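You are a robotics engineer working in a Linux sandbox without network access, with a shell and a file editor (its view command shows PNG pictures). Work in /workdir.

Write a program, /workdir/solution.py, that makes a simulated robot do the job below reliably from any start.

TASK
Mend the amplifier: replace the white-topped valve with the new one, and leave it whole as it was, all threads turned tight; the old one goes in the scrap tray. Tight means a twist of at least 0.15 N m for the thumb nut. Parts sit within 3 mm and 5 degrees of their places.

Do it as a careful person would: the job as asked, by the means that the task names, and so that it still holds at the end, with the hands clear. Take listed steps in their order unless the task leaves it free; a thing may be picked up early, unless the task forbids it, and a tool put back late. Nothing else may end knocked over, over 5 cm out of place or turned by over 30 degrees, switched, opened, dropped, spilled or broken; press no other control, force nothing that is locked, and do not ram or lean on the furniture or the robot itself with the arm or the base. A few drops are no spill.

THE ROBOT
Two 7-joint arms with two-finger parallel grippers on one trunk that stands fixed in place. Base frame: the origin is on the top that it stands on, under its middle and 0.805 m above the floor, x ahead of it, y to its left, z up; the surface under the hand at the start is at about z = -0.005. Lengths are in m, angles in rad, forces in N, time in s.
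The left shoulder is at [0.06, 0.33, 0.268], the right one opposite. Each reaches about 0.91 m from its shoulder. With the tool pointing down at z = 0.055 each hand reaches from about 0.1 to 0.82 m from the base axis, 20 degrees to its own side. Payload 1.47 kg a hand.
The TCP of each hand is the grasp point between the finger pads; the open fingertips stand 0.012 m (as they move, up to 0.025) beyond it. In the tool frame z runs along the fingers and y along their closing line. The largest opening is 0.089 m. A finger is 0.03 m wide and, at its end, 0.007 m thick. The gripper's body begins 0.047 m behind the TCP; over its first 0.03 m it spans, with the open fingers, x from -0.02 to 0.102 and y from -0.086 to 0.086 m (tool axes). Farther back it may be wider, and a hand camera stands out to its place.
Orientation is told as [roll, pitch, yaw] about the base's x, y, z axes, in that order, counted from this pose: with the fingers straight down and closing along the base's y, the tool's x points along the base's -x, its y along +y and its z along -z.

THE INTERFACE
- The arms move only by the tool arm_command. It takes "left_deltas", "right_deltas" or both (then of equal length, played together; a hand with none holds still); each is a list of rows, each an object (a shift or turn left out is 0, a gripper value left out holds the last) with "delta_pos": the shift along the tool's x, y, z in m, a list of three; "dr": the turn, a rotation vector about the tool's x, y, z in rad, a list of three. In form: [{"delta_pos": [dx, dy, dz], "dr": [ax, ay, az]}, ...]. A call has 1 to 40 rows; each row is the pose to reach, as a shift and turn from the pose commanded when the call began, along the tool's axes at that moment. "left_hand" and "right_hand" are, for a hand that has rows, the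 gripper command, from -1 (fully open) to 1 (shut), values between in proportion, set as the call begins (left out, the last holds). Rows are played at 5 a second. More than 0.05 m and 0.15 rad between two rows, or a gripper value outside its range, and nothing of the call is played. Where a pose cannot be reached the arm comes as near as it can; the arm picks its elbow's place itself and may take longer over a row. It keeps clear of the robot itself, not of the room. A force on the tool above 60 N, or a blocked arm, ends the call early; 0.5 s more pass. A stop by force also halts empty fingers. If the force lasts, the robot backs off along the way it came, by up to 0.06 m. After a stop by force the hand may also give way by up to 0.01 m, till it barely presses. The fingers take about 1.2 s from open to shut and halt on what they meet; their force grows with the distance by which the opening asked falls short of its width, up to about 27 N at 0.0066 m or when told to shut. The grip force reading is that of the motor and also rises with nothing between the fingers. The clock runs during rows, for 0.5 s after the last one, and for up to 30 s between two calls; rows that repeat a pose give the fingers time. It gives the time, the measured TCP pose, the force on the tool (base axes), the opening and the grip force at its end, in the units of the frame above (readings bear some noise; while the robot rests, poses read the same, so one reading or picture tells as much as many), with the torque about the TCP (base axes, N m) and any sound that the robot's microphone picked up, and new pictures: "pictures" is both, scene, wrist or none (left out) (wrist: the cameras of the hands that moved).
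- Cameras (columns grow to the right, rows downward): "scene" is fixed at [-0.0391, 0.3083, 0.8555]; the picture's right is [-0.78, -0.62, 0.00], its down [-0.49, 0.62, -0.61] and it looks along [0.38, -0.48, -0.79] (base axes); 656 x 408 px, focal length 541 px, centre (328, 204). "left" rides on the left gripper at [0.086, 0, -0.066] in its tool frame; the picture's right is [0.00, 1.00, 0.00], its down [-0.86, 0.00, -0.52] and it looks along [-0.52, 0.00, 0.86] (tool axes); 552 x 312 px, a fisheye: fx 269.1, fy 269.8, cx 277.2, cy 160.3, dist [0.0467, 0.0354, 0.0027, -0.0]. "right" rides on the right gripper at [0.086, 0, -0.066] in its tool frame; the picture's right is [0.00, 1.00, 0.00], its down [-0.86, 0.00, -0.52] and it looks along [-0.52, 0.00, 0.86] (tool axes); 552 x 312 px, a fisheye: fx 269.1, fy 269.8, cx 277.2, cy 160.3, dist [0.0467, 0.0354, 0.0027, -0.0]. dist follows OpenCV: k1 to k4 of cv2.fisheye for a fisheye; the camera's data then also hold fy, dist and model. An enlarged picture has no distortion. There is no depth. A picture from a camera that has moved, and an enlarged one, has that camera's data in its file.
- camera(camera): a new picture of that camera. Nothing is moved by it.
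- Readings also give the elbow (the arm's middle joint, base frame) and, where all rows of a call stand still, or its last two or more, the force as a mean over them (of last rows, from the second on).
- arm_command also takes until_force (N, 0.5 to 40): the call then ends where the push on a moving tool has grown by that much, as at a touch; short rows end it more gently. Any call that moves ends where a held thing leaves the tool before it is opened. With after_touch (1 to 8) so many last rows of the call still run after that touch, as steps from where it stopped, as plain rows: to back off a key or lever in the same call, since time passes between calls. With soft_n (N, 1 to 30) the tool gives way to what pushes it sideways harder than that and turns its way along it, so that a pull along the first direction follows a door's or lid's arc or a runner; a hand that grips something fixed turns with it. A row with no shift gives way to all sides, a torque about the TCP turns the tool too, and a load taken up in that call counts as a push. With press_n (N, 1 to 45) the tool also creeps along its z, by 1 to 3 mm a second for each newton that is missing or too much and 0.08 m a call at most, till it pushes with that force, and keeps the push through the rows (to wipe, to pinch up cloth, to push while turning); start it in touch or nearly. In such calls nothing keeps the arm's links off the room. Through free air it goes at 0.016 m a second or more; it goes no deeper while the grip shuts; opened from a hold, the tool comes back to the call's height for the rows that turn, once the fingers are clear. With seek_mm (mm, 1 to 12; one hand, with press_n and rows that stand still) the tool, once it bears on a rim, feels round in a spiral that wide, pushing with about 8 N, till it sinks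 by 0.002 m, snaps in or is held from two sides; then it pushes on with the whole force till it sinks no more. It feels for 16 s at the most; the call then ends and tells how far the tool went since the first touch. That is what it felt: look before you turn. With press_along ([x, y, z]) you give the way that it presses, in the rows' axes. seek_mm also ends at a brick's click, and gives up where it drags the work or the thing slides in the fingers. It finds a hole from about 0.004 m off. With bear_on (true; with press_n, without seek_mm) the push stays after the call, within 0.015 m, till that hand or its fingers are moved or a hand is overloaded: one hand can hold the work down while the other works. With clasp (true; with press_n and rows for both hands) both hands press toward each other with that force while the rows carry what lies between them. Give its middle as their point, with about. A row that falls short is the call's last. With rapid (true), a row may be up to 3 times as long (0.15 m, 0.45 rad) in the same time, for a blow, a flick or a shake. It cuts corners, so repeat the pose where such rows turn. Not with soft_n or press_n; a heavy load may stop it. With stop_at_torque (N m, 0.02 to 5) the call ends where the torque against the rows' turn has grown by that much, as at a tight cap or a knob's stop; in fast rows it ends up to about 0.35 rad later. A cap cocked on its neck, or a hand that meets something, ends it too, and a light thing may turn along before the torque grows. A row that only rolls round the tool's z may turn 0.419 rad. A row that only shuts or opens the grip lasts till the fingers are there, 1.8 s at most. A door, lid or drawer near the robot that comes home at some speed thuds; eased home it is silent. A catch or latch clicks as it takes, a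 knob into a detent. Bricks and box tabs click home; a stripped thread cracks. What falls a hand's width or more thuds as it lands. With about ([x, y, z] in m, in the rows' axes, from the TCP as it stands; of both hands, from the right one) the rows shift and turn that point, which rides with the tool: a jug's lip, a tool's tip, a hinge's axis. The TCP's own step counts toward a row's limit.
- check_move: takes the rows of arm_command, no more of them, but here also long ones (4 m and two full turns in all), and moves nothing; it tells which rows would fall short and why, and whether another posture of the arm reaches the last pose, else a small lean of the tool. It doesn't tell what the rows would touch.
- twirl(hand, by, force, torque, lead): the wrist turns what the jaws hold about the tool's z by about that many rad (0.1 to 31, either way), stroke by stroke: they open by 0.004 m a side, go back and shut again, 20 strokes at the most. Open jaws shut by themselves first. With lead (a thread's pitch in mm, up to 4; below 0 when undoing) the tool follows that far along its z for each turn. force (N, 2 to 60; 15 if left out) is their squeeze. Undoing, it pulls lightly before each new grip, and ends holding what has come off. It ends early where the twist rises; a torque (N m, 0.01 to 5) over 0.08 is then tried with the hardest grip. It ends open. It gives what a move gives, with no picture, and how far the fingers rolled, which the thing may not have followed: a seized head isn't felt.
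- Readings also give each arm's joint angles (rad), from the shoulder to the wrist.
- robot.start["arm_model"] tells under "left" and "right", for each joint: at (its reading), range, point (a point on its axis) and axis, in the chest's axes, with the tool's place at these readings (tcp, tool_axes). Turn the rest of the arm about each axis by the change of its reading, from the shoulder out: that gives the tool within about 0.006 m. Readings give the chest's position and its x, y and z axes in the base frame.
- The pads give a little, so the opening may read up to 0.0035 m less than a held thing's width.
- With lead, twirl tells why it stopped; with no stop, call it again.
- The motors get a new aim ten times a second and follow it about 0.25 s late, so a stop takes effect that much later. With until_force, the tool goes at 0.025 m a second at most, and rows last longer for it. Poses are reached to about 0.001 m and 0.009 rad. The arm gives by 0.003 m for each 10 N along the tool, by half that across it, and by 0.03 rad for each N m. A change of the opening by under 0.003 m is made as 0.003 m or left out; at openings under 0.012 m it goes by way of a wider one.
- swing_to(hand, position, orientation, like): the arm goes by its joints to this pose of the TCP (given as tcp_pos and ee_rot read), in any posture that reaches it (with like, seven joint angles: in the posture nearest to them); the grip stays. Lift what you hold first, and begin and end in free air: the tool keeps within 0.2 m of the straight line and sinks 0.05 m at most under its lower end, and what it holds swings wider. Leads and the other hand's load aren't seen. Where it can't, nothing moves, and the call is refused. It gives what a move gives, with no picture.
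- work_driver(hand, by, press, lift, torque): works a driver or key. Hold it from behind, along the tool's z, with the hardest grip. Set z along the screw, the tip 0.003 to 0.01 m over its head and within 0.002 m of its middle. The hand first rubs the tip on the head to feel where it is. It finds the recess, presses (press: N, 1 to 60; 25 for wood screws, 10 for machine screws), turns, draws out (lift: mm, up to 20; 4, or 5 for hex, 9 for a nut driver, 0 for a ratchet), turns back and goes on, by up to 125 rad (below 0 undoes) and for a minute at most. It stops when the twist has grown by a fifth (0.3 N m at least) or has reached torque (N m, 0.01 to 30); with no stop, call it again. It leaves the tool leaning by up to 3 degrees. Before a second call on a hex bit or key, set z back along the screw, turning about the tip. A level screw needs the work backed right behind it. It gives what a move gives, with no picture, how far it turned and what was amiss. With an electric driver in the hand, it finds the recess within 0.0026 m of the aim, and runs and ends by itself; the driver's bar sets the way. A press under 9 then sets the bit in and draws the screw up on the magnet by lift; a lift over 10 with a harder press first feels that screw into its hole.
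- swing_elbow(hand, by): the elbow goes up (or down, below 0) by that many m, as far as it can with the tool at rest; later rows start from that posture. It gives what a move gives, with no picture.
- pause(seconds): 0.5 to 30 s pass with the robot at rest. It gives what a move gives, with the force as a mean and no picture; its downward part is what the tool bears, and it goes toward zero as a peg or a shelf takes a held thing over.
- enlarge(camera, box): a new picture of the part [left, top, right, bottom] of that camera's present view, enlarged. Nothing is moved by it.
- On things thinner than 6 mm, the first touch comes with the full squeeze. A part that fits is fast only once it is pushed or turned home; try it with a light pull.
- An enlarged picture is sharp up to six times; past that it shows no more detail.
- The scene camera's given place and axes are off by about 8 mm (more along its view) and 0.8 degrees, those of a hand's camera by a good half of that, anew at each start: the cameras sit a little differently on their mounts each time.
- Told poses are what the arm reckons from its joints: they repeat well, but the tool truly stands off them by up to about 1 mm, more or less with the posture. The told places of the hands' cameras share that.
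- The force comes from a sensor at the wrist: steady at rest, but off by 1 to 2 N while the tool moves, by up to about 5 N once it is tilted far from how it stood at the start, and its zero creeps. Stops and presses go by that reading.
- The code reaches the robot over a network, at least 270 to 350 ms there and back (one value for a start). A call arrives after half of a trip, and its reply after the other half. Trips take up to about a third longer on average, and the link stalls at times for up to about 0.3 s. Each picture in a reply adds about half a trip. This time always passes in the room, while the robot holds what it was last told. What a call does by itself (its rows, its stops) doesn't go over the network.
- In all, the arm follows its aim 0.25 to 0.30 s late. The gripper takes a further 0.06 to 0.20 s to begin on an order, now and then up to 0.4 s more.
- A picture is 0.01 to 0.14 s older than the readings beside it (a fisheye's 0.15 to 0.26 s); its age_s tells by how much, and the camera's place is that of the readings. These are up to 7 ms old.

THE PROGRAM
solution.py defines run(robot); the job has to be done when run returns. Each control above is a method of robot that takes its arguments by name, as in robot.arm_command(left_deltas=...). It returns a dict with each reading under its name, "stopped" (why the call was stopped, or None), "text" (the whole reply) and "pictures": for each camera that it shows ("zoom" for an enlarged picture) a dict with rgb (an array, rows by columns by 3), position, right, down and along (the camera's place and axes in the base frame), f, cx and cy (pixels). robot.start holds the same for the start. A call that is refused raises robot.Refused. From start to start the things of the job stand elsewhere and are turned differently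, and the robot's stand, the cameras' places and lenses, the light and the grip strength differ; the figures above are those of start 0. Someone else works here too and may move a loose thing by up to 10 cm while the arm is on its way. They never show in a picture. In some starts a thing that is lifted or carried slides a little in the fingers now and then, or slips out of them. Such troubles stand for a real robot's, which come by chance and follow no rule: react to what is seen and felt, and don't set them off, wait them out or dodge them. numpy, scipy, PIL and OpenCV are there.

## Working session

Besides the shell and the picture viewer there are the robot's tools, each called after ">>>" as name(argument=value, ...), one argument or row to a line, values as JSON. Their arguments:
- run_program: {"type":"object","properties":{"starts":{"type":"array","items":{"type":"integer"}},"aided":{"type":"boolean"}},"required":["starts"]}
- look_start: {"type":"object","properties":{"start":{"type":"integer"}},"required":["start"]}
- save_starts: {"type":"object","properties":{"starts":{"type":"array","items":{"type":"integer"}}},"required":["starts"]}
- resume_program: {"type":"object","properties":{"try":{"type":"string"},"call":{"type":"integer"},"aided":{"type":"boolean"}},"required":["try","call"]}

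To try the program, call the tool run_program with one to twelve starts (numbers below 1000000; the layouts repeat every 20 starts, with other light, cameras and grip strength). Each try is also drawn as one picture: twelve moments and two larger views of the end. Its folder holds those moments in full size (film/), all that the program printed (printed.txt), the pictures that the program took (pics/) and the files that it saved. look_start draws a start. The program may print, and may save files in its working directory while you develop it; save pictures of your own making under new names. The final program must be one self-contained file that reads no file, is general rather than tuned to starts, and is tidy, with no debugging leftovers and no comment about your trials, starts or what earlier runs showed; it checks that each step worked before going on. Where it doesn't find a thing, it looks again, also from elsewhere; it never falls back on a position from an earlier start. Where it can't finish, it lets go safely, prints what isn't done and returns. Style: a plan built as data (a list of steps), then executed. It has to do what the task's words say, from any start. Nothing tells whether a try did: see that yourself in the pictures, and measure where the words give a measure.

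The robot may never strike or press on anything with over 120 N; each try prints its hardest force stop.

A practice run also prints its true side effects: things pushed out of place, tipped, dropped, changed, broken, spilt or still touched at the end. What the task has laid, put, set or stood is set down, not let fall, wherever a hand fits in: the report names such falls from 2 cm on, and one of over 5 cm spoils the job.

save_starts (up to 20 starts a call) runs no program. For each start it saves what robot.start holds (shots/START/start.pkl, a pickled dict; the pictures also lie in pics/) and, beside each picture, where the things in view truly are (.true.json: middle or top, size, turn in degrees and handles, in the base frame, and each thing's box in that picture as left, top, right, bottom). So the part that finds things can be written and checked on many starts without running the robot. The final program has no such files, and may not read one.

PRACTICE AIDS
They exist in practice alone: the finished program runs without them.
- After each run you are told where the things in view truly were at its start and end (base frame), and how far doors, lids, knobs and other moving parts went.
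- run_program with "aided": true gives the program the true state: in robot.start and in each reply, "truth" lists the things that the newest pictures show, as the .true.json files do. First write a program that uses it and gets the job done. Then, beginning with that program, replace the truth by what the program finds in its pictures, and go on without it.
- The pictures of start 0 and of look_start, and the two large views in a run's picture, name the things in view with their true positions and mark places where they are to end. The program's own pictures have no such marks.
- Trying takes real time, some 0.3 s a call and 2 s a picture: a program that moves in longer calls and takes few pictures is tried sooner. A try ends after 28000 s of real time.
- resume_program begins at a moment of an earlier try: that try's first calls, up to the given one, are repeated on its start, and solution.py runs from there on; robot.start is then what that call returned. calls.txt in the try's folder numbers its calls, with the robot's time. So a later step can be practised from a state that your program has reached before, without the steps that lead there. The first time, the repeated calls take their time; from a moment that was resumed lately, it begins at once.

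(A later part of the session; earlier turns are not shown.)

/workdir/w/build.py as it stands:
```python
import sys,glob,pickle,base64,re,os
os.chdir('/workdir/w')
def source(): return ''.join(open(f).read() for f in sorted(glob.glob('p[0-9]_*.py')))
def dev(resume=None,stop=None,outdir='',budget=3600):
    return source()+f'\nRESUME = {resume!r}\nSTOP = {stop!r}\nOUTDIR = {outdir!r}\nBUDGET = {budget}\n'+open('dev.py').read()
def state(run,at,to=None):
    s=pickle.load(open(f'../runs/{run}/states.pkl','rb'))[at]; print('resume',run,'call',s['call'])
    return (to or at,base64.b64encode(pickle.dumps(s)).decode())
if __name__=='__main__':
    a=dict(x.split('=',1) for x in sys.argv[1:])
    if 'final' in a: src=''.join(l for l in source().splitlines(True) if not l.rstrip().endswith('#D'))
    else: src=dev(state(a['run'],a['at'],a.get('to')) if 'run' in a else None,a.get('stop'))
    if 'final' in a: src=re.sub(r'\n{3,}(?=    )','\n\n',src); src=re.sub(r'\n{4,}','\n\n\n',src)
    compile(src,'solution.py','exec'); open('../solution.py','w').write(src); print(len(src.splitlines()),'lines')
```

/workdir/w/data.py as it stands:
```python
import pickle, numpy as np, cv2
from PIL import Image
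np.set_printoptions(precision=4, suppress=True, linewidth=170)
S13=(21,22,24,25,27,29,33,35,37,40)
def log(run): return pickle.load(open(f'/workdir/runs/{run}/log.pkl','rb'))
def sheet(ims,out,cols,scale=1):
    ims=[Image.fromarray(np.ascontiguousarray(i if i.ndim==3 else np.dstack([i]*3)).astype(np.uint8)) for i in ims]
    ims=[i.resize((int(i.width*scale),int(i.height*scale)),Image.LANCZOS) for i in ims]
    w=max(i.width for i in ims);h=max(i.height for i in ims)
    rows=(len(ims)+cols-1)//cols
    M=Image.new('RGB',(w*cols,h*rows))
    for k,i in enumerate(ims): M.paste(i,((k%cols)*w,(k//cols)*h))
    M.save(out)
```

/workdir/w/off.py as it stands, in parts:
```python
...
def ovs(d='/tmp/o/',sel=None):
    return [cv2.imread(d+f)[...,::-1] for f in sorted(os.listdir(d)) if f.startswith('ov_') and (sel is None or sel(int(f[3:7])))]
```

```bash
cd /workdir/runs && for s in 132 134; do echo == $s; grep -n -i -B4 -A3 -E "60 N|87 N|above 60|overload" 017_start$s/notes.txt | cut -c1-400; done; grep -h -E "seek|twists|colours" 017*/notes.txt | cut -c1-420
```

```text
== 132
218-[185 461.0]    . r [ 0.2904 -0.0193  0.2214] e [-1.8  0.3  0.5] [1. 1. 9.] w 0.0 F [-0.1  0.2  0.1] T [-0.05 -0.02  0.  ] q [-0.1 -0.7  0.8  2.5  0.9  1.   1.9]  
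219-[186 463.3]    . r [ 0.2909 -0.0194  0.1895] e [-1.3  0.2  0.6] [1. 1. 7.] w 0.0 F [-0.1  0.   0.1] T [-0.01 -0.02 -0.01] q [-0.1 -0.7  0.9  2.6  1.   1.   1.8] {'until_force': 6} 
220-[188 470.6]    . r [0.2968 0.0211 0.0815] e [ 0.2 -0.3 -0.7] [1. 4. 0.] w 0.0 F [ 0.1 -0.1  0.5] T [-0.02  0.01  0.01] q [-0.6 -0.1  1.6  2.6  1.   0.4  1.8] {'until_force': 6} 
221-[189 474.1]    . r [0.2968 0.0216 0.077 ] e [0.2 0.2 6.8] [ 1.  2. -0.] w 0.0 F [-0.1 -0.1  0.4] T [ 0.01 -0.03  0.  ] q [-0.7 -0.1  1.7  2.6  1.   0.3  1.8] {'until_force': 3} ["stopped in row 13 (right hand): the force on the tool changed by as much as was asked; the commanded pose now lies on the row's line, as far along as the tool got"]
222:[190 476.1]    . r [0.2965 0.0214 0.0771] e [-0.3 -0.2  0.1] [-4.  0. -3.] w 0.0 F [0.2 0.3 1.1] T [-0.01 -0.04  0.  ] q [-0.7 -0.1  1.7  2.6  1.   0.3  1.8] {'press_n': 18, 'press_along': [0.34383700856284716, -0.0018780574387826376, 0.9390274673526913], 'bear_on': True} ['stopped in row 6 (right hand): the force on the tool passed its limit at 60 N (the readings are from after the stop); the
223-[191 477.2]    . l [0.32   0.12   0.1588] e [ 0.4 -0.1  0.9] [-2.  4.  5.] w 0.0308 F [ 0.7 -0.3 -0.6] T [0.05 0.04 0.04] q [ 0.7 -0.5  0.1  2.9 -0.6  0.6 -1.7]  
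224-[192 480.9]    . l [0.3195 0.1201 0.1092] e [-0.1  0.   1.3] [-1.  5.  6.] w 0.0308 F [ 0.8 -0.5 -0.6] T [0.09 0.04 0.05] q [ 0.6 -0.4  0.2  2.9 -0.8  0.5 -1.5] {'until_force': 5} 
225-[193 483.1]    . l [0.3195 0.1199 0.104 ] e [-0.1 -0.2  1.1] [-2.  4.  5.] w 0.0308 F [ 0.6 -0.6 -0.8] T [0.09 0.01 0.05] q [ 0.6 -0.4  0.2  2.9 -0.8  0.4 -1.5] {'until_force': 3} 
--
292-[256 639.7] seek 5.9 02, -0.0002, -0.0052]
293-chest position: [-0.0001, 0.0001, 0.268]
294-chest axes: [[1.0, 0.0, 0.0], [0.0, 1.0, 0.0], [0.0, 0.0, 1.0]]
295-heard: snap
296:stops so far: 1, the hardest at 60 N
297-stopped in row 8 (left hand): it sank and bears again, or is held from two sides; the commanded pose is now the measured one
298-[257 642.3]    . l [0.3189 0.1186 0.1037] e [ 0.3 -0.5 -0.3] [  3. -11.   7.] w 0.0203 F [-3.1  7.3 21.2] T [ 0.37 -0.1   0.19] q [ 0.  -0.6  1.   2.9  0.1  0.3 -2.1] {'press_n': 22, 'press_along': [0.4723896114604721, -0.001762778510406078, 0.8813880800170533]} 
299-[258 642.3] see (0.0105, 0.036) 0.6813 [ 0.51  0.15 -0.  ] [ 0.  0. -4.] [0.3338 0.1214 0.087 ]
== 134
261-[223 548.2]    . l [0.2368 0.0325 0.0658] e [-1.6  0.1  0.5] [ 3. -0.  5.] w 0.0547 F [0.5 0.9 0.3] T [-0.14  0.07 -0.03] q [ 0.5 -0.2  0.7  2.9  0.4  0.2 -0.1]  
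262-[224 549.7]    . l [0.2369 0.0324 0.066 ] e [-1.5 -0.   0.7] [ 3. -0.  7.] w 0.0348 F [0.4 1.  0.4] T [-0.15  0.06 -0.03] q [ 0.5 -0.2  0.7  2.9  0.4  0.2 -0.1]  
263-[225 552.3]    . l [0.2368 0.0328 0.0355] e [-1.6  0.4  0.2] [2. 1. 5.] w 0.0348 F [0.3 1.4 0.1] T [-0.19  0.03 -0.04] q [ 0.2 -0.1  0.8  2.9  0.1  0.   0.1] {'until_force': 5} 
264-[226 555.0]    . l [0.2366 0.0326 0.0294] e [-1.8  0.2  5.1] [8. 1. 8.] w 0.0355 F [-3.6  6.7 12.7] T [ 0.1   0.17 -0.01] q [ 0.1 -0.   0.9  2.9 -0.3  0.   0.4] {'until_force': 3} ["stopped in row 9 (left hand): the force on the tool changed by as much as was asked; the commanded pose now lies on the row's line, as far along as the tool got"]
265:[227 556.5]    . l [0.2358 0.0279 0.0294] e [-0.8 -4.7  0. ] [ 56.  42. -16.] w 0.0204 F [-12.5  17.5  43.3] T [ 0.51  0.98 -0.47] q [ 0.1  0.   0.9  2.8 -0.1  0.1  0.2]  ['stopped in row 1 (left hand): the force on the tool passed its limit at 87 N (the readings are from after the stop); the commanded pose is now the measured one']
266-[228 558.8]    . l [0.2354 0.0289 0.0538] e [-0.4  1.  -0.6] [ 1. -1.  2.] w 0.0204 F [ 0.7  0.7 -0.2] T [-0.11  0.09 -0.02] q [ 0.3 -0.2  0.9  2.8  0.3  0.3 -0.1]  
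267-[229 565.9]    . l [0.3219 0.3817 0.1751] e [-1.2  1.  -1.1] [ 5. -2.  0.] w 0.0204 F [0.5 0.2 0.1] T [-0.05  0.07  0.03] q [-0.6 -0.8  0.6  2.8  0.2  1.   1.4]  
268-[230 571.6]    . l [0.3221 0.3817 0.058 ] e [-1.   1.  -0.5] [ 3. -2. -2.] w 0.0204 F [ 0.8  0.3 -0.4] T [-0.02  0.1   0.04] q [-0.8 -0.5  0.9  3.   0.2  0.5  1.5] {'until_force': 6} 
[212 512.7] colours [153.7199  53.5312  51.4505] [207.1659 199.3873 184.5954]
[217 516.6] colours [144.1351  51.8823  49.7925] [51.3262 55.098  59.4646]
[206 515.0] colours [126.7656  45.6801  44.3167] [177.7206 175.2854 169.0053]
[209 519.1] colours [132.0696  48.7053  47.2759] [24.0631 21.684  20.6783]
[193 469.1] colours [192.7859  45.1508  58.6327] [243.0331 215.8088 218.9972]
[196 473.1] colours [208.8198  56.6025  70.6831] [45.6564 37.6855 39.5214]
[236 569.7]    . l [0.2991 0.0497 0.1005] e [-1.1 -0.3 -7.9] [  7. -13.  17.] w 0.0203 F [ 0.4 -0.3  1.3] T [0.02 0.03 0.01] q [ 0.1 -0.3  1.   2.7 -0.6  0.6 -1.3] {'press_n': 12, 'press_along': [0.48380744032396017, 0.006126171290298549, 0.8751530327391316], 'seek_mm': 4} ['the left tool went since the first touch: [-0.0007, -0.0004, -0.0074]', 'heard: snap', 'stopped in row 8 (left hand): it sank and bears again, o
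[236 569.7] seek 7.9 tool went since the first touch: [-0.0007, -0.0004, -0.0074]
[405 912.9] twists [ 0.    0.   -0.04  0.17  0.23  0.3   0.21  0.2   0.27  0.29]
[478 1079.6] twists [0.   0.   0.09 0.24 0.29]
[196 489.3] colours [186.3679  42.6411  41.3672] [218.4863 190.9068 188.356 ]
[199 493.4] colours [203.7572  43.7366  41.1054] [49.2437 39.6328 38.8574]
[237 593.0]    . l [0.3084 0.0946 0.101 ] e [-0.2 -0.8 -8.1] [ 9. -5.  8.] w 0.0205 F [ 0.6 -0.6 -1.3] T [-0.08  0.03 -0.09] q [ 1.3 -0.2 -0.4  2.7 -0.9  0.7 -1.1] {'press_n': 12, 'press_along': [0.4697433201466789, -0.0017656049094364606, 0.8828012776479647], 'seek_mm': 4} ['the left tool went since the first touch: [0.0001, -0.0004, -0.0052]', 'heard: snap', 'stopped in row 8 (left hand): it sank and bears again, o
[237 593.0] seek 8.1 t tool went since the first touch: [0.0001, -0.0004, -0.0052]
[415 962.3] twists [0.   0.   0.16 0.08 0.12 0.32 0.19 0.2  0.31 0.21 0.2  0.19 0.15 0.03 0.25 0.35]
[509 1172.1] twists [0.   0.   0.11 0.06 0.15 0.14 0.21 0.25 0.32]
[213 539.5] colours [141.0471  40.5472  24.7595] [184.0076 165.9857 159.5956]
[216 544.0] colours [124.0776  36.049   23.1133] [22.1949 18.2387 12.2346]
[256 639.7]    . l [0.3186 0.1191 0.104 ] e [ 0.1 -0.6 -5.9] [ 4. -4. 10.] w 0.0203 F [ 0.8 -0.8 -0.4] T [0.07 0.03 0.04] q [ 0.  -0.6  1.   2.9  0.1  0.3 -2.1] {'press_n': 12, 'press_along': [0.4679767757509154, 0.0017674803490030956, 0.8837389961809953], 'seek_mm': 4} ['the left tool went since the first touch: [-0.0002, -0.0002, -0.0052]', 'heard: snap', 'stopped in row 8 (left hand): it sank and bears again, or i
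[256 639.7] seek 5.9 02, -0.0002, -0.0052]
[446 1028.6] twists [ 0.    0.    0.16  0.17  0.12  0.19  0.1   0.09  0.03 -0.01  0.1   0.25  0.23  0.22  0.37  0.21  0.44  0.4 ]
[530 1217.3] twists [ 0.    0.    0.18  0.2   0.15  0.1   0.04  0.04 -0.02  0.11  0.24  0.28]
[211 525.7] colours [181.4256  54.8437  34.3078] [230.0555 209.9665 188.4973]
[217 529.8] colours [163.8772  53.0116  35.6868] [51.0956 49.8521 52.8582]
```

```bash
cd /workdir/runs && sed -n '255,330p' 017_start120/notes.txt | cut -c1-210 | grep -v -E "^(chest|stops)"; ls 017_start120/film | head -20
```

```text
[218 516.6] chose 0.0117 [ 0.3522 -1.1319  0.0326 -1.7192  0.     -0.    ]
[219 525.6]    . l [0.2094 0.012  0.1471] e [-0.4  0.8 -0.9] [-4.  4.  2.] w 0.0548 F [-0.2  0.3  0.6] T [-0.03 -0.03  0.01] q [ 0.7 -0.3  0.5  2.6  0.2  0.9 -1.9]  
[220 529.4]    . l [0.2093 0.0114 0.0769] e [-0.5  0.2 -0.7] [-4.  4.  2.] w 0.0548 F [-0.2  0.1  0.9] T [-0.01 -0.04  0.02] q [ 0.6 -0.1  0.5  2.7  0.1  0.6 -1.8] {'until_force': 6} 
[222 530.8] see (0.0105, 0.036) 0.4987 [-2.86 -0.46 -3.96] [ 0. -0. -1.] [0.2085 0.0138 0.0148]
[223 532.8]    . l [0.2075 0.0141 0.0629] e [-1.   0.3 -0.7] [-4.  4.  2.] w 0.0548 F [-0.1  0.3  1. ] T [-0.03 -0.02  0.01] q [ 0.6 -0.1  0.5  2.7  0.1  0.5 -1.8]  
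[224 534.4]    . l [0.2075 0.0141 0.0629] e [-1.   0.3 -0.7] [-6.  3.  2.] w 0.0349 F [-0.1  0.2  1. ] T [-0.02 -0.01  0.01] q [ 0.6 -0.1  0.5  2.7  0.1  0.5 -1.8]  
[225 536.8]    . l [0.2078 0.014  0.0325] e [-0.7  0.2 -1.1] [-4.  4.  2.] w 0.0349 F [-0.2  0.1  0.8] T [-0.01 -0.04  0.02] q [ 0.6  0.   0.5  2.7 -0.   0.4 -1.7] {'until_force': 5} 
[226 539.2]    . l [0.2083 0.0144 0.0284] e [-0.2  0.6  5.8] [-5.  2.  3.] w 0.0349 F [-0.3  0.   1. ] T [ 0.05 -0.06  0.01] q [ 0.6  0.   0.5  2.7 -0.   0.4 -1.7] {'until_force': 3} ["stopped in row 8 (left ha
[227 540.8]    . l [0.2083 0.0147 0.0292] e [0.  0.3 0.8] [ 0. -0. -0.] w 0.0204 F [-0.4  1.   3.3] T [ 0.08 -0.02  0.01] q [ 0.6  0.   0.5  2.7 -0.   0.4 -1.7]  
[228 542.9]    . l [0.2079 0.0136 0.0536] e [-0.4 -0.8  0.2] [-2. -1. -1.] w 0.0204 F [-0.1  0.   0.3] T [ 0.01 -0.03  0.01] q [ 0.6 -0.1  0.5  2.7  0.1  0.5 -1.8]  
[229 547.9]    . l [0.3203 0.3869 0.1784] e [-0.1 -0.2 -0.3] [ 2. -0.  0.] w 0.0199 F [-0.1  0.   0.6] T [ 0.01 -0.02  0.01] q [-0.  -0.7 -0.2  2.8 -0.1  1.1 -1.7]  
[230 553.8]    . l [0.3205 0.3865 0.0582] e [ 0.1 -0.6  0.2] [2. 2. 0.] w 0.0199 F [-0.3  0.1  0.4] T [ 0.   -0.04  0.01] q [-0.  -0.3 -0.2  3.  -0.2  0.5 -1.7] {'until_force': 6} 
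[232 558.9]    . l [0.3207 0.3868 0.0329] e [ 0.3 -0.3 19.9] [ 2. -0.  0.] w 0.0199 F [-0.2 -0.2  1.1] T [-0.03 -0.02  0.01] q [-0.  -0.2 -0.2  3.  -0.1  0.4 -1.7] {'until_force': 3} ["stopped in row 15 (left h
[233 560.3]    . l [0.3207 0.3868 0.0329] e [0. 0. 0.] [ 0. -0.  0.] w 0.0349 F [-0.1  0.   0.6] T [ 0.02 -0.02  0.01] q [-0.  -0.2 -0.2  3.  -0.1  0.4 -1.7]  
[234 561.7]    . l [0.3199 0.3869 0.073 ] e [-0.8  0.1  0.1] [ 0.  0. -0.] w 0.0349 F [0.  0.1 0.8] T [-0.01 -0.02  0.01] q [-0.  -0.4 -0.2  2.9 -0.2  0.6 -1.7]  
[234 561.7] ===== plug the new valve in
[235 565.8]    . l [0.308  0.0615 0.204 ] e [-0.5 -0.6  0.3] [-2.  2.  1.] w 0.0888 F [-0.1  0.   0.6] T [ 0.01 -0.02  0.01] q [ 0.3 -0.4  0.5  2.4  0.2  1.  -0.9]  
[236 565.8] see (0.005, 0.005) 0.8704 [ 0.97  1.33 -0.  ] [-0. -0.  0.] [0.31   0.1454 0.1487]
[237 565.8] see (0.005, 0.005) 0.9461 [0.99 0.73 0.  ] [-0. -0. -0.] [ 0.309  -0.0192  0.1487]
[237 565.8] amp [0.3095 0.0631 0.1487] -0.0058 0.0037 span 0.1646
[238 571.2]    . l [0.3201 0.4032 0.1481] e [-0.4  0.1  0.1] [ 0.  1. -5.] w 0.0548 F [0.  0.4 1.1] T [ 0.11 -0.02 -0.01] q [ 0.1  0.2 -1.   2.4  0.7  1.7 -2.8]  
[239 575.0]    . l [0.3209 0.4033 0.0732] e [ 0.4  0.2 -0.2] [ 0.  1. -6.] w 0.0548 F [-0.2  0.4  1.2] T [ 0.12 -0.04  0.02] q [ 0.   0.5 -0.8  2.4  0.8  1.6 -3. ] {'until_force': 6} 
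[241 576.4] see (0.0105, 0.036) 0.5923 [0.59 1.7  1.49] [ 0. -0. -4.] [0.321  0.3888 0.0157]
[242 578.4]    . l [0.321  0.4046 0.0656] e [-0.2 -0.2  0.8] [0. 1. 1.] w 0.0548 F [0.  0.4 1.1] T [ 0.11 -0.02  0.  ] q [ 0.   0.5 -0.8  2.4  0.9  1.6 -3.1]  
[243 579.9]    . l [0.321  0.4045 0.0652] e [-0.2 -0.3  0.4] [ 0.  1. -1.] w 0.0349 F [-0.1  0.2  1.2] T [ 0.14 -0.03  0.  ] q [ 0.   0.5 -0.8  2.4  0.9  1.6 -3.1]  
[244 582.3]    . l [0.3209 0.4043 0.0347] e [-0.3 -0.5 -0.1] [-2.  1. -1.] w 0.0349 F [-0.3  0.6  1.1] T [ 0.1  -0.04  0.03] q [-0.2  0.5 -0.6  2.3  0.8  1.5 -3.1] {'until_force': 5} 
[245 585.1]    . l [0.321  0.4045 0.0283] e [-0.2 -0.3  4.5] [ 0.  1. -0.] w 0.0349 F [0.1 0.6 1.5] T [ 0.09 -0.04  0.01] q [-0.3  0.5 -0.5  2.3  0.8  1.5 -3.1] {'until_force': 3} ["stopped in row 9 (left hand)
[246 586.7]    . l [0.321  0.4046 0.0286] e [0.  0.1 0.3] [-2.  0. -0.] w 0.0204 F [-0.4  0.3  2.3] T [ 0.11 -0.03  0.01] q [-0.3  0.5 -0.5  2.3  0.8  1.5 -3.1]  
[247 588.7]    . l [0.3207 0.4047 0.0532] e [-0.3  0.2 -0.1] [-0.  0.  0.] w 0.0204 F [0.1 0.1 0.8] T [ 0.12 -0.01 -0.02] q [-0.3  0.4 -0.5  2.4  0.8  1.5 -3. ]  
[248 595.4]    . l [0.2952 0.0593 0.1788] e [-0.5 -0.1  0.1] [-1. -3. -2.] w 0.0204 F [-0.1  0.1  0.2] T [-0.02  0.01 -0.01] q [ 0.  -0.8  1.1  2.7  0.3  0.7 -2.1]  
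[249 598.7]    . l [0.2959 0.0594 0.1268] e [ 0.2 -0.   3.1] [-1. -3. -1.] w 0.0204 F [-0.3 -0.1  0.5] T [ 0.03 -0.05  0.02] q [-0.1 -0.7  1.2  2.7  0.3  0.6 -2. ] {'until_force': 6} ["stopped in row 11 (left h
[249 598.7] SETBACK plug the new valve in something stood in the way
[251 604.1]    . l [0.2953 0.0599 0.2034] e [-0.6  0.5  0.4] [-0.  2. -0.] w 0.0204 F [0.1 0.2 0.1] T [-0.03  0.02  0.  ] q [ 0.1 -0.8  1.   2.6  0.3  0.8 -2.1] {'until_force': 25} 
[252 610.0]    . l [0.3207 0.4036 0.1789] e [-0.8 -0.2  0.2] [ 5. -1.  2.] w 0.0204 F [-0.1  0.5  0.6] T [ 0.09 -0.02  0.  ] q [-0.2  0.  -0.7  2.4  0.6  1.7 -2.7]  
[253 615.8]    . l [0.3208 0.404  0.0578] e [-0.7  0.2 -0.6] [ 2. -0.  1.] w 0.0204 F [0.  0.4 1.1] T [ 0.13 -0.03 -0.01] q [-0.2  0.4 -0.6  2.4  0.8  1.5 -3. ] {'until_force': 6} 
[255 621.5]    . l [0.3207 0.4037 0.0288] e [-0.8 -0.1 15.4] [ 2.  0. -2.] w 0.0204 F [0.  1.  1.3] T [ 0.07 -0.03 -0.01] q [-0.3  0.5 -0.5  2.4  0.8  1.5 -3.1] {'until_force': 3} ["stopped in row 18 (left hand
[256 622.9]    . l [0.3207 0.4037 0.0287] e [ 0.   0.  -0.1] [ 0. -0.  0.] w 0.0353 F [-0.3  0.7  1.1] T [ 0.08 -0.05  0.02] q [-0.3  0.5 -0.5  2.4  0.8  1.5 -3.1]  
[257 624.3]    . l [0.3207 0.4034 0.0689] e [ 0.  -0.3  0.1] [-0. -0.  3.] w 0.0353 F [-0.1  0.6  1.1] T [ 0.1  -0.04 -0.01] q [-0.3  0.4 -0.6  2.4  0.8  1.5 -3. ]  
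[258 628.5]    . l [0.31   0.0629 0.2047] e [0.5 0.1 1. ] [-3.  0.  4.] w 0.0888 F [-0.1  0.   0.8] T [ 0.   -0.02  0.  ] q [ 0.1 -0.4  0.6  2.4  0.3  1.1 -1. ]  
[259 628.5] see (0.005, 0.005) 0.8519 [ 0.06  0.01 -0.  ] [-0. -0.  0.] [0.31   0.1449 0.1487]
[260 628.5] see (0.005, 0.005) 0.9597 [-0.02 -0.23 -0.  ] [ 0. -0. -0.] [ 0.309  -0.0194  0.1487]
[260 628.5] amp [0.3095 0.0627 0.1487] -0.0063 0.0037 span 0.1642
[261 634.0]    . l [0.3216 0.4043 0.1475] e [ 0.1  0.5 -0.5] [-2.  2.  2.] w 0.0548 F [-0.1  0.6  1.1] T [ 0.11 -0.02  0.  ] q [-0.2  0.1 -0.7  2.4  0.7  1.6 -2.8]  
[262 637.8]    . l [0.3214 0.4036 0.0731] e [-0.1 -0.2 -0.3] [-2.  2.  2.] w 0.0548 F [0.1 0.3 1. ] T [ 0.09 -0.01 -0.03] q [-0.2  0.4 -0.6  2.4  0.8  1.5 -3. ] {'until_force': 6} 
[264 639.1] see (0.0105, 0.036) 0.5912 [-0.1  -0.53  0.41] [ 0.  0. -5.] [0.3213 0.3872 0.0146]
[265 641.0]    . l [0.3215 0.4036 0.0636] e [ 0.1  0.4 -0.2] [-2.  2.  5.] w 0.0548 F [0.  0.3 0.8] T [ 0.08 -0.02 -0.01] q [-0.2  0.4 -0.6  2.4  0.8  1.5 -3. ]  
[266 642.5]    . l [0.3213 0.4036 0.0638] e [-0.1  0.4  0. ] [0. 1. 2.] w 0.0349 F [0.  0.3 0.9] T [ 0.1  -0.03 -0.01] q [-0.2  0.4 -0.6  2.4  0.8  1.5 -3. ]  
[267 644.9]    . l [0.3215 0.4036 0.0333] e [ 0.1  0.4 -0.5] [-2.  2.  2.] w 0.0349 F [0.  0.4 0.9] T [ 0.09 -0.02 -0.02] q [-0.2  0.5 -0.6  2.3  0.8  1.5 -3.1] {'until_force': 5} 
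[268 647.4]    . l [0.3216 0.4036 0.0284] e [0.2 0.4 5.6] [-2.  1.  2.] w 0.0349 F [0.2 0.4 1.1] T [ 0.07 -0.01 -0.04] q [-0.3  0.5 -0.5  2.3  0.8  1.5 -3.1] {'until_force': 3} ["stopped in row 8 (left hand): t
[269 649.3]    . l [0.3216 0.4036 0.0287] e [0.  0.  0.3] [-0. -0. -0.] w 0.0204 F [0.2 0.7 1.6] T [ 0.07 -0.01 -0.04] q [-0.3  0.5 -0.5  2.3  0.8  1.5 -3.1]  
[270 651.3]    . l [0.3214 0.4035 0.0533] e [-0.2 -0.1 -0.1] [ 0. -0. -0.] w 0.0204 F [0.1 0.4 0.7] T [ 0.09 -0.01 -0.03] q [-0.3  0.4 -0.6  2.4  0.8  1.5 -3. ]  
[271 658.0]    . l [0.2957 0.0595 0.178 ] e [-0.1  0.3 -0.7] [ 0.  6. -2.] w 0.0204 F [ 0.  -0.2 -0.1] T [0.03 0.   0.02] q [ 0.  -0.8  1.   2.7  0.3  0.7 -2.1]  
[272 661.3]    . l [0.2961 0.0589 0.1265] e [ 0.3 -0.3  2.8] [ 0.  6. -1.] w 0.0204 F [ 0.3 -0.2  0.6] T [0.02 0.07 0.02] q [-0.1 -0.7  1.2  2.7  0.3  0.6 -2. ] {'until_force': 6} ["stopped in row 11 (left hand
[272 661.3] SETBACK plug the new valve in something stood in the way
[274 666.6]    . l [0.2952 0.0593 0.2034] e [-0.9  0.4  0.4] [ 0. -2.  1.] w 0.0204 F [ 0.4 -0.3  0.1] T [0.04 0.06 0.03] q [ 0.1 -0.8  1.   2.6  0.3  0.8 -2.1] {'until_force': 25} 
[275 672.4]    . l [0.3204 0.4036 0.1785] e [-1.3  0.1 -0.2] [ 0. -4. -2.] w 0.0204 F [0.2 0.6 0.9] T [ 0.11 -0.01 -0.04] q [-0.2  0.  -0.7  2.4  0.6  1.7 -2.7]  
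[276 678.2]    . l [0.3221 0.4039 0.0583] e [ 0.4  0.4 -0.1] [ 0. -6.  0.] w 0.0204 F [0.2 0.4 0.8] T [ 0.1  -0.01 -0.03] q [-0.2  0.4 -0.6  2.4  0.8  1.5 -3. ] {'until_force': 6} 
[278 683.8]    . l [0.3221 0.4036 0.0288] e [ 0.4  0.1 15.4] [ 0. -5. -3.] w 0.0204 F [0.  0.3 1.8] T [ 0.11  0.   -0.02] q [-0.3  0.5 -0.5  2.4  0.8  1.5 -3.1] {'until_force': 3} ["stopped in row 17 (left hand
[279 685.3]    . l [0.322  0.4035 0.0287] e [-0.1 -0.1 -0.1] [ 0.  0. -1.] w 0.0353 F [0.1 0.3 1. ] T [ 0.11 -0.02 -0.02] q [-0.3  0.5 -0.5  2.4  0.8  1.5 -3.1]  
[280 686.7]    . l [0.3213 0.4035 0.0687] e [-0.8 -0.1 -0.1] [1. 0. 1.] w 0.0353 F [0.4 0.2 0.9] T [ 0.11  0.   -0.06] q [-0.3  0.4 -0.5  2.4  0.8  1.5 -3. ]  
[281 690.9]    . l [0.3096 0.0624 0.2037] e [ 0.1 -0.2  0. ] [-4. -2. -0.] w 0.0888 F [0.3 0.  0.7] T [0.02 0.04 0.01] q [ 0.1 -0.4  0.7  2.4  0.3  1.1 -1. ]  
[282 690.9] see (0.005, 0.005) 0.8704 [-0.19  0.25 -0.  ] [-0. -0. -0.] [0.3098 0.1449 0.1487]
[283 690.9] see (0.005, 0.005) 0.9196 [-0.08 -0.15 -0.  ] [-0. -0. -0.] [ 0.3089 -0.0195  0.1487]
[283 690.9] amp [0.3094 0.0627 0.1487] -0.0057 0.0037 span 0.1644
[284 696.3]    . l [0.3208 0.4038 0.1478] e [-0.9  0.3 -0.2] [ 2. -1.  2.] w 0.0548 F [0.4 0.3 1.1] T [ 0.13  0.   -0.06] q [-0.2  0.1 -0.6  2.4  0.7  1.6 -2.8]  
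[285 700.2]    . l [0.321  0.4035 0.0731] e [-0.7 -0.  -0.3] [ 2. -1.  2.] w 0.0548 F [0.2 0.3 1.3] T [ 0.15 -0.01 -0.03] q [-0.2  0.4 -0.6  2.4  0.8  1.5 -3. ] {'until_force': 6} 
[287 701.5] see (0.0105, 0.036) 0.6264 [0.9  0.06 0.54] [  0.  -0. -19.] [0.3225 0.3876 0.0147]
[288 703.4]    . l [0.3221 0.4036 0.0635] e [-0.8  0.  -0.4] [ 1. -1.  4.] w 0.0548 F [0.1 0.3 1. ] T [ 0.12 -0.02 -0.03] q [-0.3  0.4 -0.6  2.4  0.8  1.5 -3. ]  
[289 704.8]    . l [0.3221 0.4035 0.0635] e [-0.8 -0.1 -0.4] [ 3. -1.  6.] w 0.0349 F [0.2 0.3 1. ] T [ 0.11 -0.01 -0.04] q [-0.3  0.4 -0.6  2.4  0.8  1.5 -3. ]  
[290 707.2]    . l [0.3221 0.4033 0.0339] e [-0.8 -0.3  0. ] [ 1. -1.  4.] w 0.0349 F [0.4 0.5 1.1] T [ 0.11  0.01 -0.06] q [-0.3  0.5 -0.5  2.3  0.8  1.5 -3. ] {'until_force': 5} 
[291 709.7]    . l [0.3225 0.4037 0.0286] e [-0.4  0.1  5.7] [ 1. -1.  6.] w 0.0349 F [0.5 0.8 1.5] T [ 0.09  0.   -0.04] q [-0.3  0.5 -0.5  2.3  0.8  1.5 -3.1] {'until_force': 3} ["stopped in row 8 (left hand)
[292 711.3]    . l [0.3222 0.4036 0.0289] e [-0.3 -0.1  0.3] [ 0.  2. -4.] w 0.0204 F [-1.1  0.4  2.4] T [ 0.07  0.01 -0.04] q [-0.3  0.5 -0.5  2.3  0.8  1.5 -3.1]  
[293 713.4]    . l [0.3224 0.4035 0.0529] e [-0.1 -0.2 -0.7] [ 3. -0.  0.] w 0.0204 F [0.3 0.4 0.8] T [ 0.11  0.   -0.06] q [-0.3  0.4 -0.5  2.4  0.8  1.5 -3. ]  
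[294 720.2]    . l [0.2945 0.0594 0.1791] e [-1.1  0.4  0.4] [-3.  1.  0.] w 0.0204 F [0.4 0.  0.2] T [-0.01  0.07  0.01] q [ 0.  -0.8  1.   2.7  0.3  0.7 -2.1]  
[295 723.4]    . l [0.295  0.0588 0.1266] e [-0.6 -0.2  2.9] [-2.  1. -1.] w 0.0204 F [-0.1  0.5  0.7] T [0.03 0.04 0.01] q [-0.1 -0.7  1.2  2.7  0.3  0.6 -2. ] {'until_force': 6} ["stopped in row 11 (left hand
[295 723.4] SETBACK plug the new valve in something stood in the way
00_0s.png
01_43s.png
02_66s.png
03_100s.png
04_149s.png
05_214s.png
06_269s.png
07_386s.png
08_541s.png
09_710s.png
10_787s.png
11_878s.png
```

```bash
cd /workdir/w && cat > t12.py <<'E'
from off import *
a=ovs('/workdir/runs/017_start120/',lambda n:n in(241,) or 236<n<290)
a=a[:12]
b=ovs('/workdir/runs/017_start121/',lambda n:208<n<226)
sheet(a+b,'/workdir/w/a.png',4) if 0 else None
import inspect; print(inspect.getsource(sheet)); print(len(a),len(b),a[0].shape)
print([f for f in sorted(os.listdir('/workdir/runs/017_start120/')) if f.startswith('ov_02')])
E
python3 t12.py
```

```text
def sheet(ims,out,cols,scale=1):
    ims=[Image.fromarray(np.ascontiguousarray(i if i.ndim==3 else np.dstack([i]*3)).astype(np.uint8)) for i in ims]
    ims=[i.resize((int(i.width*scale),int(i.height*scale)),Image.LANCZOS) for i in ims]
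    w=max(i.width for i in ims);h=max(i.height for i in ims)
    rows=(len(ims)+cols-1)//cols
    M=Image.new('RGB',(w*cols,h*rows))
    for k,i in enumerate(ims): M.paste(i,((k%cols)*w,(k//cols)*h))
    M.save(out)

8 3 (552, 552, 3)
['ov_0201_025.jpg', 'ov_0206_026.jpg', 'ov_0212_027.jpg', 'ov_0215_028.jpg', 'ov_0216_029.jpg', 'ov_0217_030.jpg', 'ov_0222_031.jpg', 'ov_0236_032.jpg', 'ov_0237_033.jpg', 'ov_0241_034.jpg', 'ov_0259_035.jpg', 'ov_0260_036.jpg', 'ov_0264_037.jpg', 'ov_0282_038.jpg', 'ov_0283_039.jpg', 'ov_0287_040.jpg']
```

```bash
cd /workdir/w && cat > t12.py <<'E'
from off import *
a=ovs('/workdir/runs/017_start120/',lambda n:n in(215,216,217,222,241))
c=ovs('/workdir/runs/017_start134/',lambda n:n in(217,222,241))
b=ovs('/workdir/runs/017_start121/',lambda n:208<n<220)
sheet(a+c+b,'/workdir/w/a.png',4,0.7)
E
python3 t12.py; grep -E "search|see \(0.0105" ../runs/017_start1{20,34}/notes.txt | cut -c20-200 | head -40
```

```text
0/notes.txt:[200 481.7] search scrap tray 0 0.9868 [ 0.2659 -0.2259  0.0287]
0/notes.txt:[211 512.7] search old valve 0 0.869 [ 0.2678 -0.2267  0.0142]
0/notes.txt:[212 512.7] see (0.0105, 0.036) 0.8955 [-1.58  0.99  5.35] [  0.  -0. -12.] [ 0.2664 -0.2279  0.0195]
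0/notes.txt:[214 516.6] search new valve 0 0.5416 [ 0.3169 -0.1979  0.0142]
0/notes.txt:[215 516.6] see (0.0105, 0.036) 0.2325 [ -4.45   0.66 -19.46] [  0.   0. -48.] [ 0.3191 -0.2018 -0.0053]
0/notes.txt:[215 516.6] search new valve 0 0.5238 [0.1806 0.0021 0.0142]
0/notes.txt:[216 516.6] see (0.0105, 0.036) 0.432 [-2.24 -3.34  7.04] [ -0.  -0. 131.] [ 0.184  -0.      0.0212]
0/notes.txt:[216 516.6] search new valve 0.043 0.5504 [ 0.2162 -0.0125  0.0572]
0/notes.txt:[217 516.6] see (0.0105, 0.036) 0.507 [-24.51  -1.16 -38.41] [ 0. -0. 72.] [0.2098 0.0112 0.0188]
0/notes.txt:[222 530.8] see (0.0105, 0.036) 0.4987 [-2.86 -0.46 -3.96] [ 0. -0. -1.] [0.2085 0.0138 0.0148]
0/notes.txt:[241 576.4] see (0.0105, 0.036) 0.5923 [0.59 1.7  1.49] [ 0. -0. -4.] [0.321  0.3888 0.0157]
0/notes.txt:[264 639.1] see (0.0105, 0.036) 0.5912 [-0.1  -0.53  0.41] [ 0.  0. -5.] [0.3213 0.3872 0.0146]
0/notes.txt:[287 701.5] see (0.0105, 0.036) 0.6264 [0.9  0.06 0.54] [  0.  -0. -19.] [0.3225 0.3876 0.0147]
0/notes.txt:[310 763.8] see (0.0105, 0.036) 0.6226 [0.69 1.25 1.37] [ 0.  0. -7.] [0.3219 0.3886 0.0156]
0/notes.txt:[333 826.5] see (0.0105, 0.036) 0.5977 [0.19 0.99 1.32] [ 0. -0. -1.] [0.3217 0.3885 0.0155]
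4/notes.txt:[199 494.9] search scrap tray 0 0.9799 [ 0.295  -0.2372  0.0262]
4/notes.txt:[210 525.7] search old valve 0 0.8369 [ 0.2977 -0.2355  0.0117]
4/notes.txt:[211 525.7] see (0.0105, 0.036) 0.8261 [-0.18 -0.69  3.85] [ 0. -0.  5.] [ 0.2983 -0.2359  0.0156]
4/notes.txt:[213 529.8] search new valve 0 0.5666 [ 0.3474 -0.2325  0.0117]
4/notes.txt:[214 529.8] see (0.0105, 0.036) 0.2805 [-2.46  9.56 24.7 ] [-0. -0. 34.] [ 0.3389 -0.2275  0.0364]
4/notes.txt:[214 529.8] search new valve 0 0.5297 [ 0.3058 -0.1846  0.0117]
4/notes.txt:[215 529.8] see (0.0105, 0.036) 0.2727 [ 2.36 -1.15 22.55] [ 0.  0. 34.] [ 0.3035 -0.1856  0.0343]
4/notes.txt:[215 529.8] search new valve 0.043 0.5877 [ 0.3391 -0.2233  0.0547]
4/notes.txt:[216 529.8] see (0.0105, 0.036) 0.3216 [-2.31  5.72 17.72] [-0. -0. 68.] [ 0.334  -0.2199  0.0724]
4/notes.txt:[216 529.8] search new valve 0.043 0.5758 [0.2447 0.0075 0.0547]
4/notes.txt:[217 529.8] see (0.0105, 0.036) 0.5216 [-11.46 -17.93 -34.57] [   0.    0. -127.] [0.2401 0.0283 0.0201]
4/notes.txt:[222 546.2] see (0.0105, 0.036) 0.5429 [-1.19 -4.31 -6.61] [  0.  -0. -16.] [0.2384 0.0324 0.0135]
4/notes.txt:[241 598.2] see (0.0105, 0.036) 0.5941 [-1.47 -0.65 -1.38] [ -0.   0. -37.] [0.3216 0.3799 0.0103]
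4/notes.txt:[264 661.1] see (0.0105, 0.036) 0.6009 [-0.33  0.2  -1.86] [-0.  0.  3.] [0.323  0.3811 0.0098]
4/notes.txt:[287 723.8] see (0.0105, 0.036) 0.5956 [ 0.58 -1.51 -1.48] [ -0.  -0. -12.] [0.3243 0.3798 0.0102]
4/notes.txt:[310 786.2] see (0.0105, 0.036) 0.6019 [ 0.1  -3.11 -1.1 ] [ 0. -0. -2.] [0.324  0.3782 0.0106]
4/notes.txt:[333 849.6] see (0.0105, 0.036) 0.6034 [-0.88 -0.34 -1.83] [ 0. -0. 11.] [0.3229 0.3807 0.0099]
```

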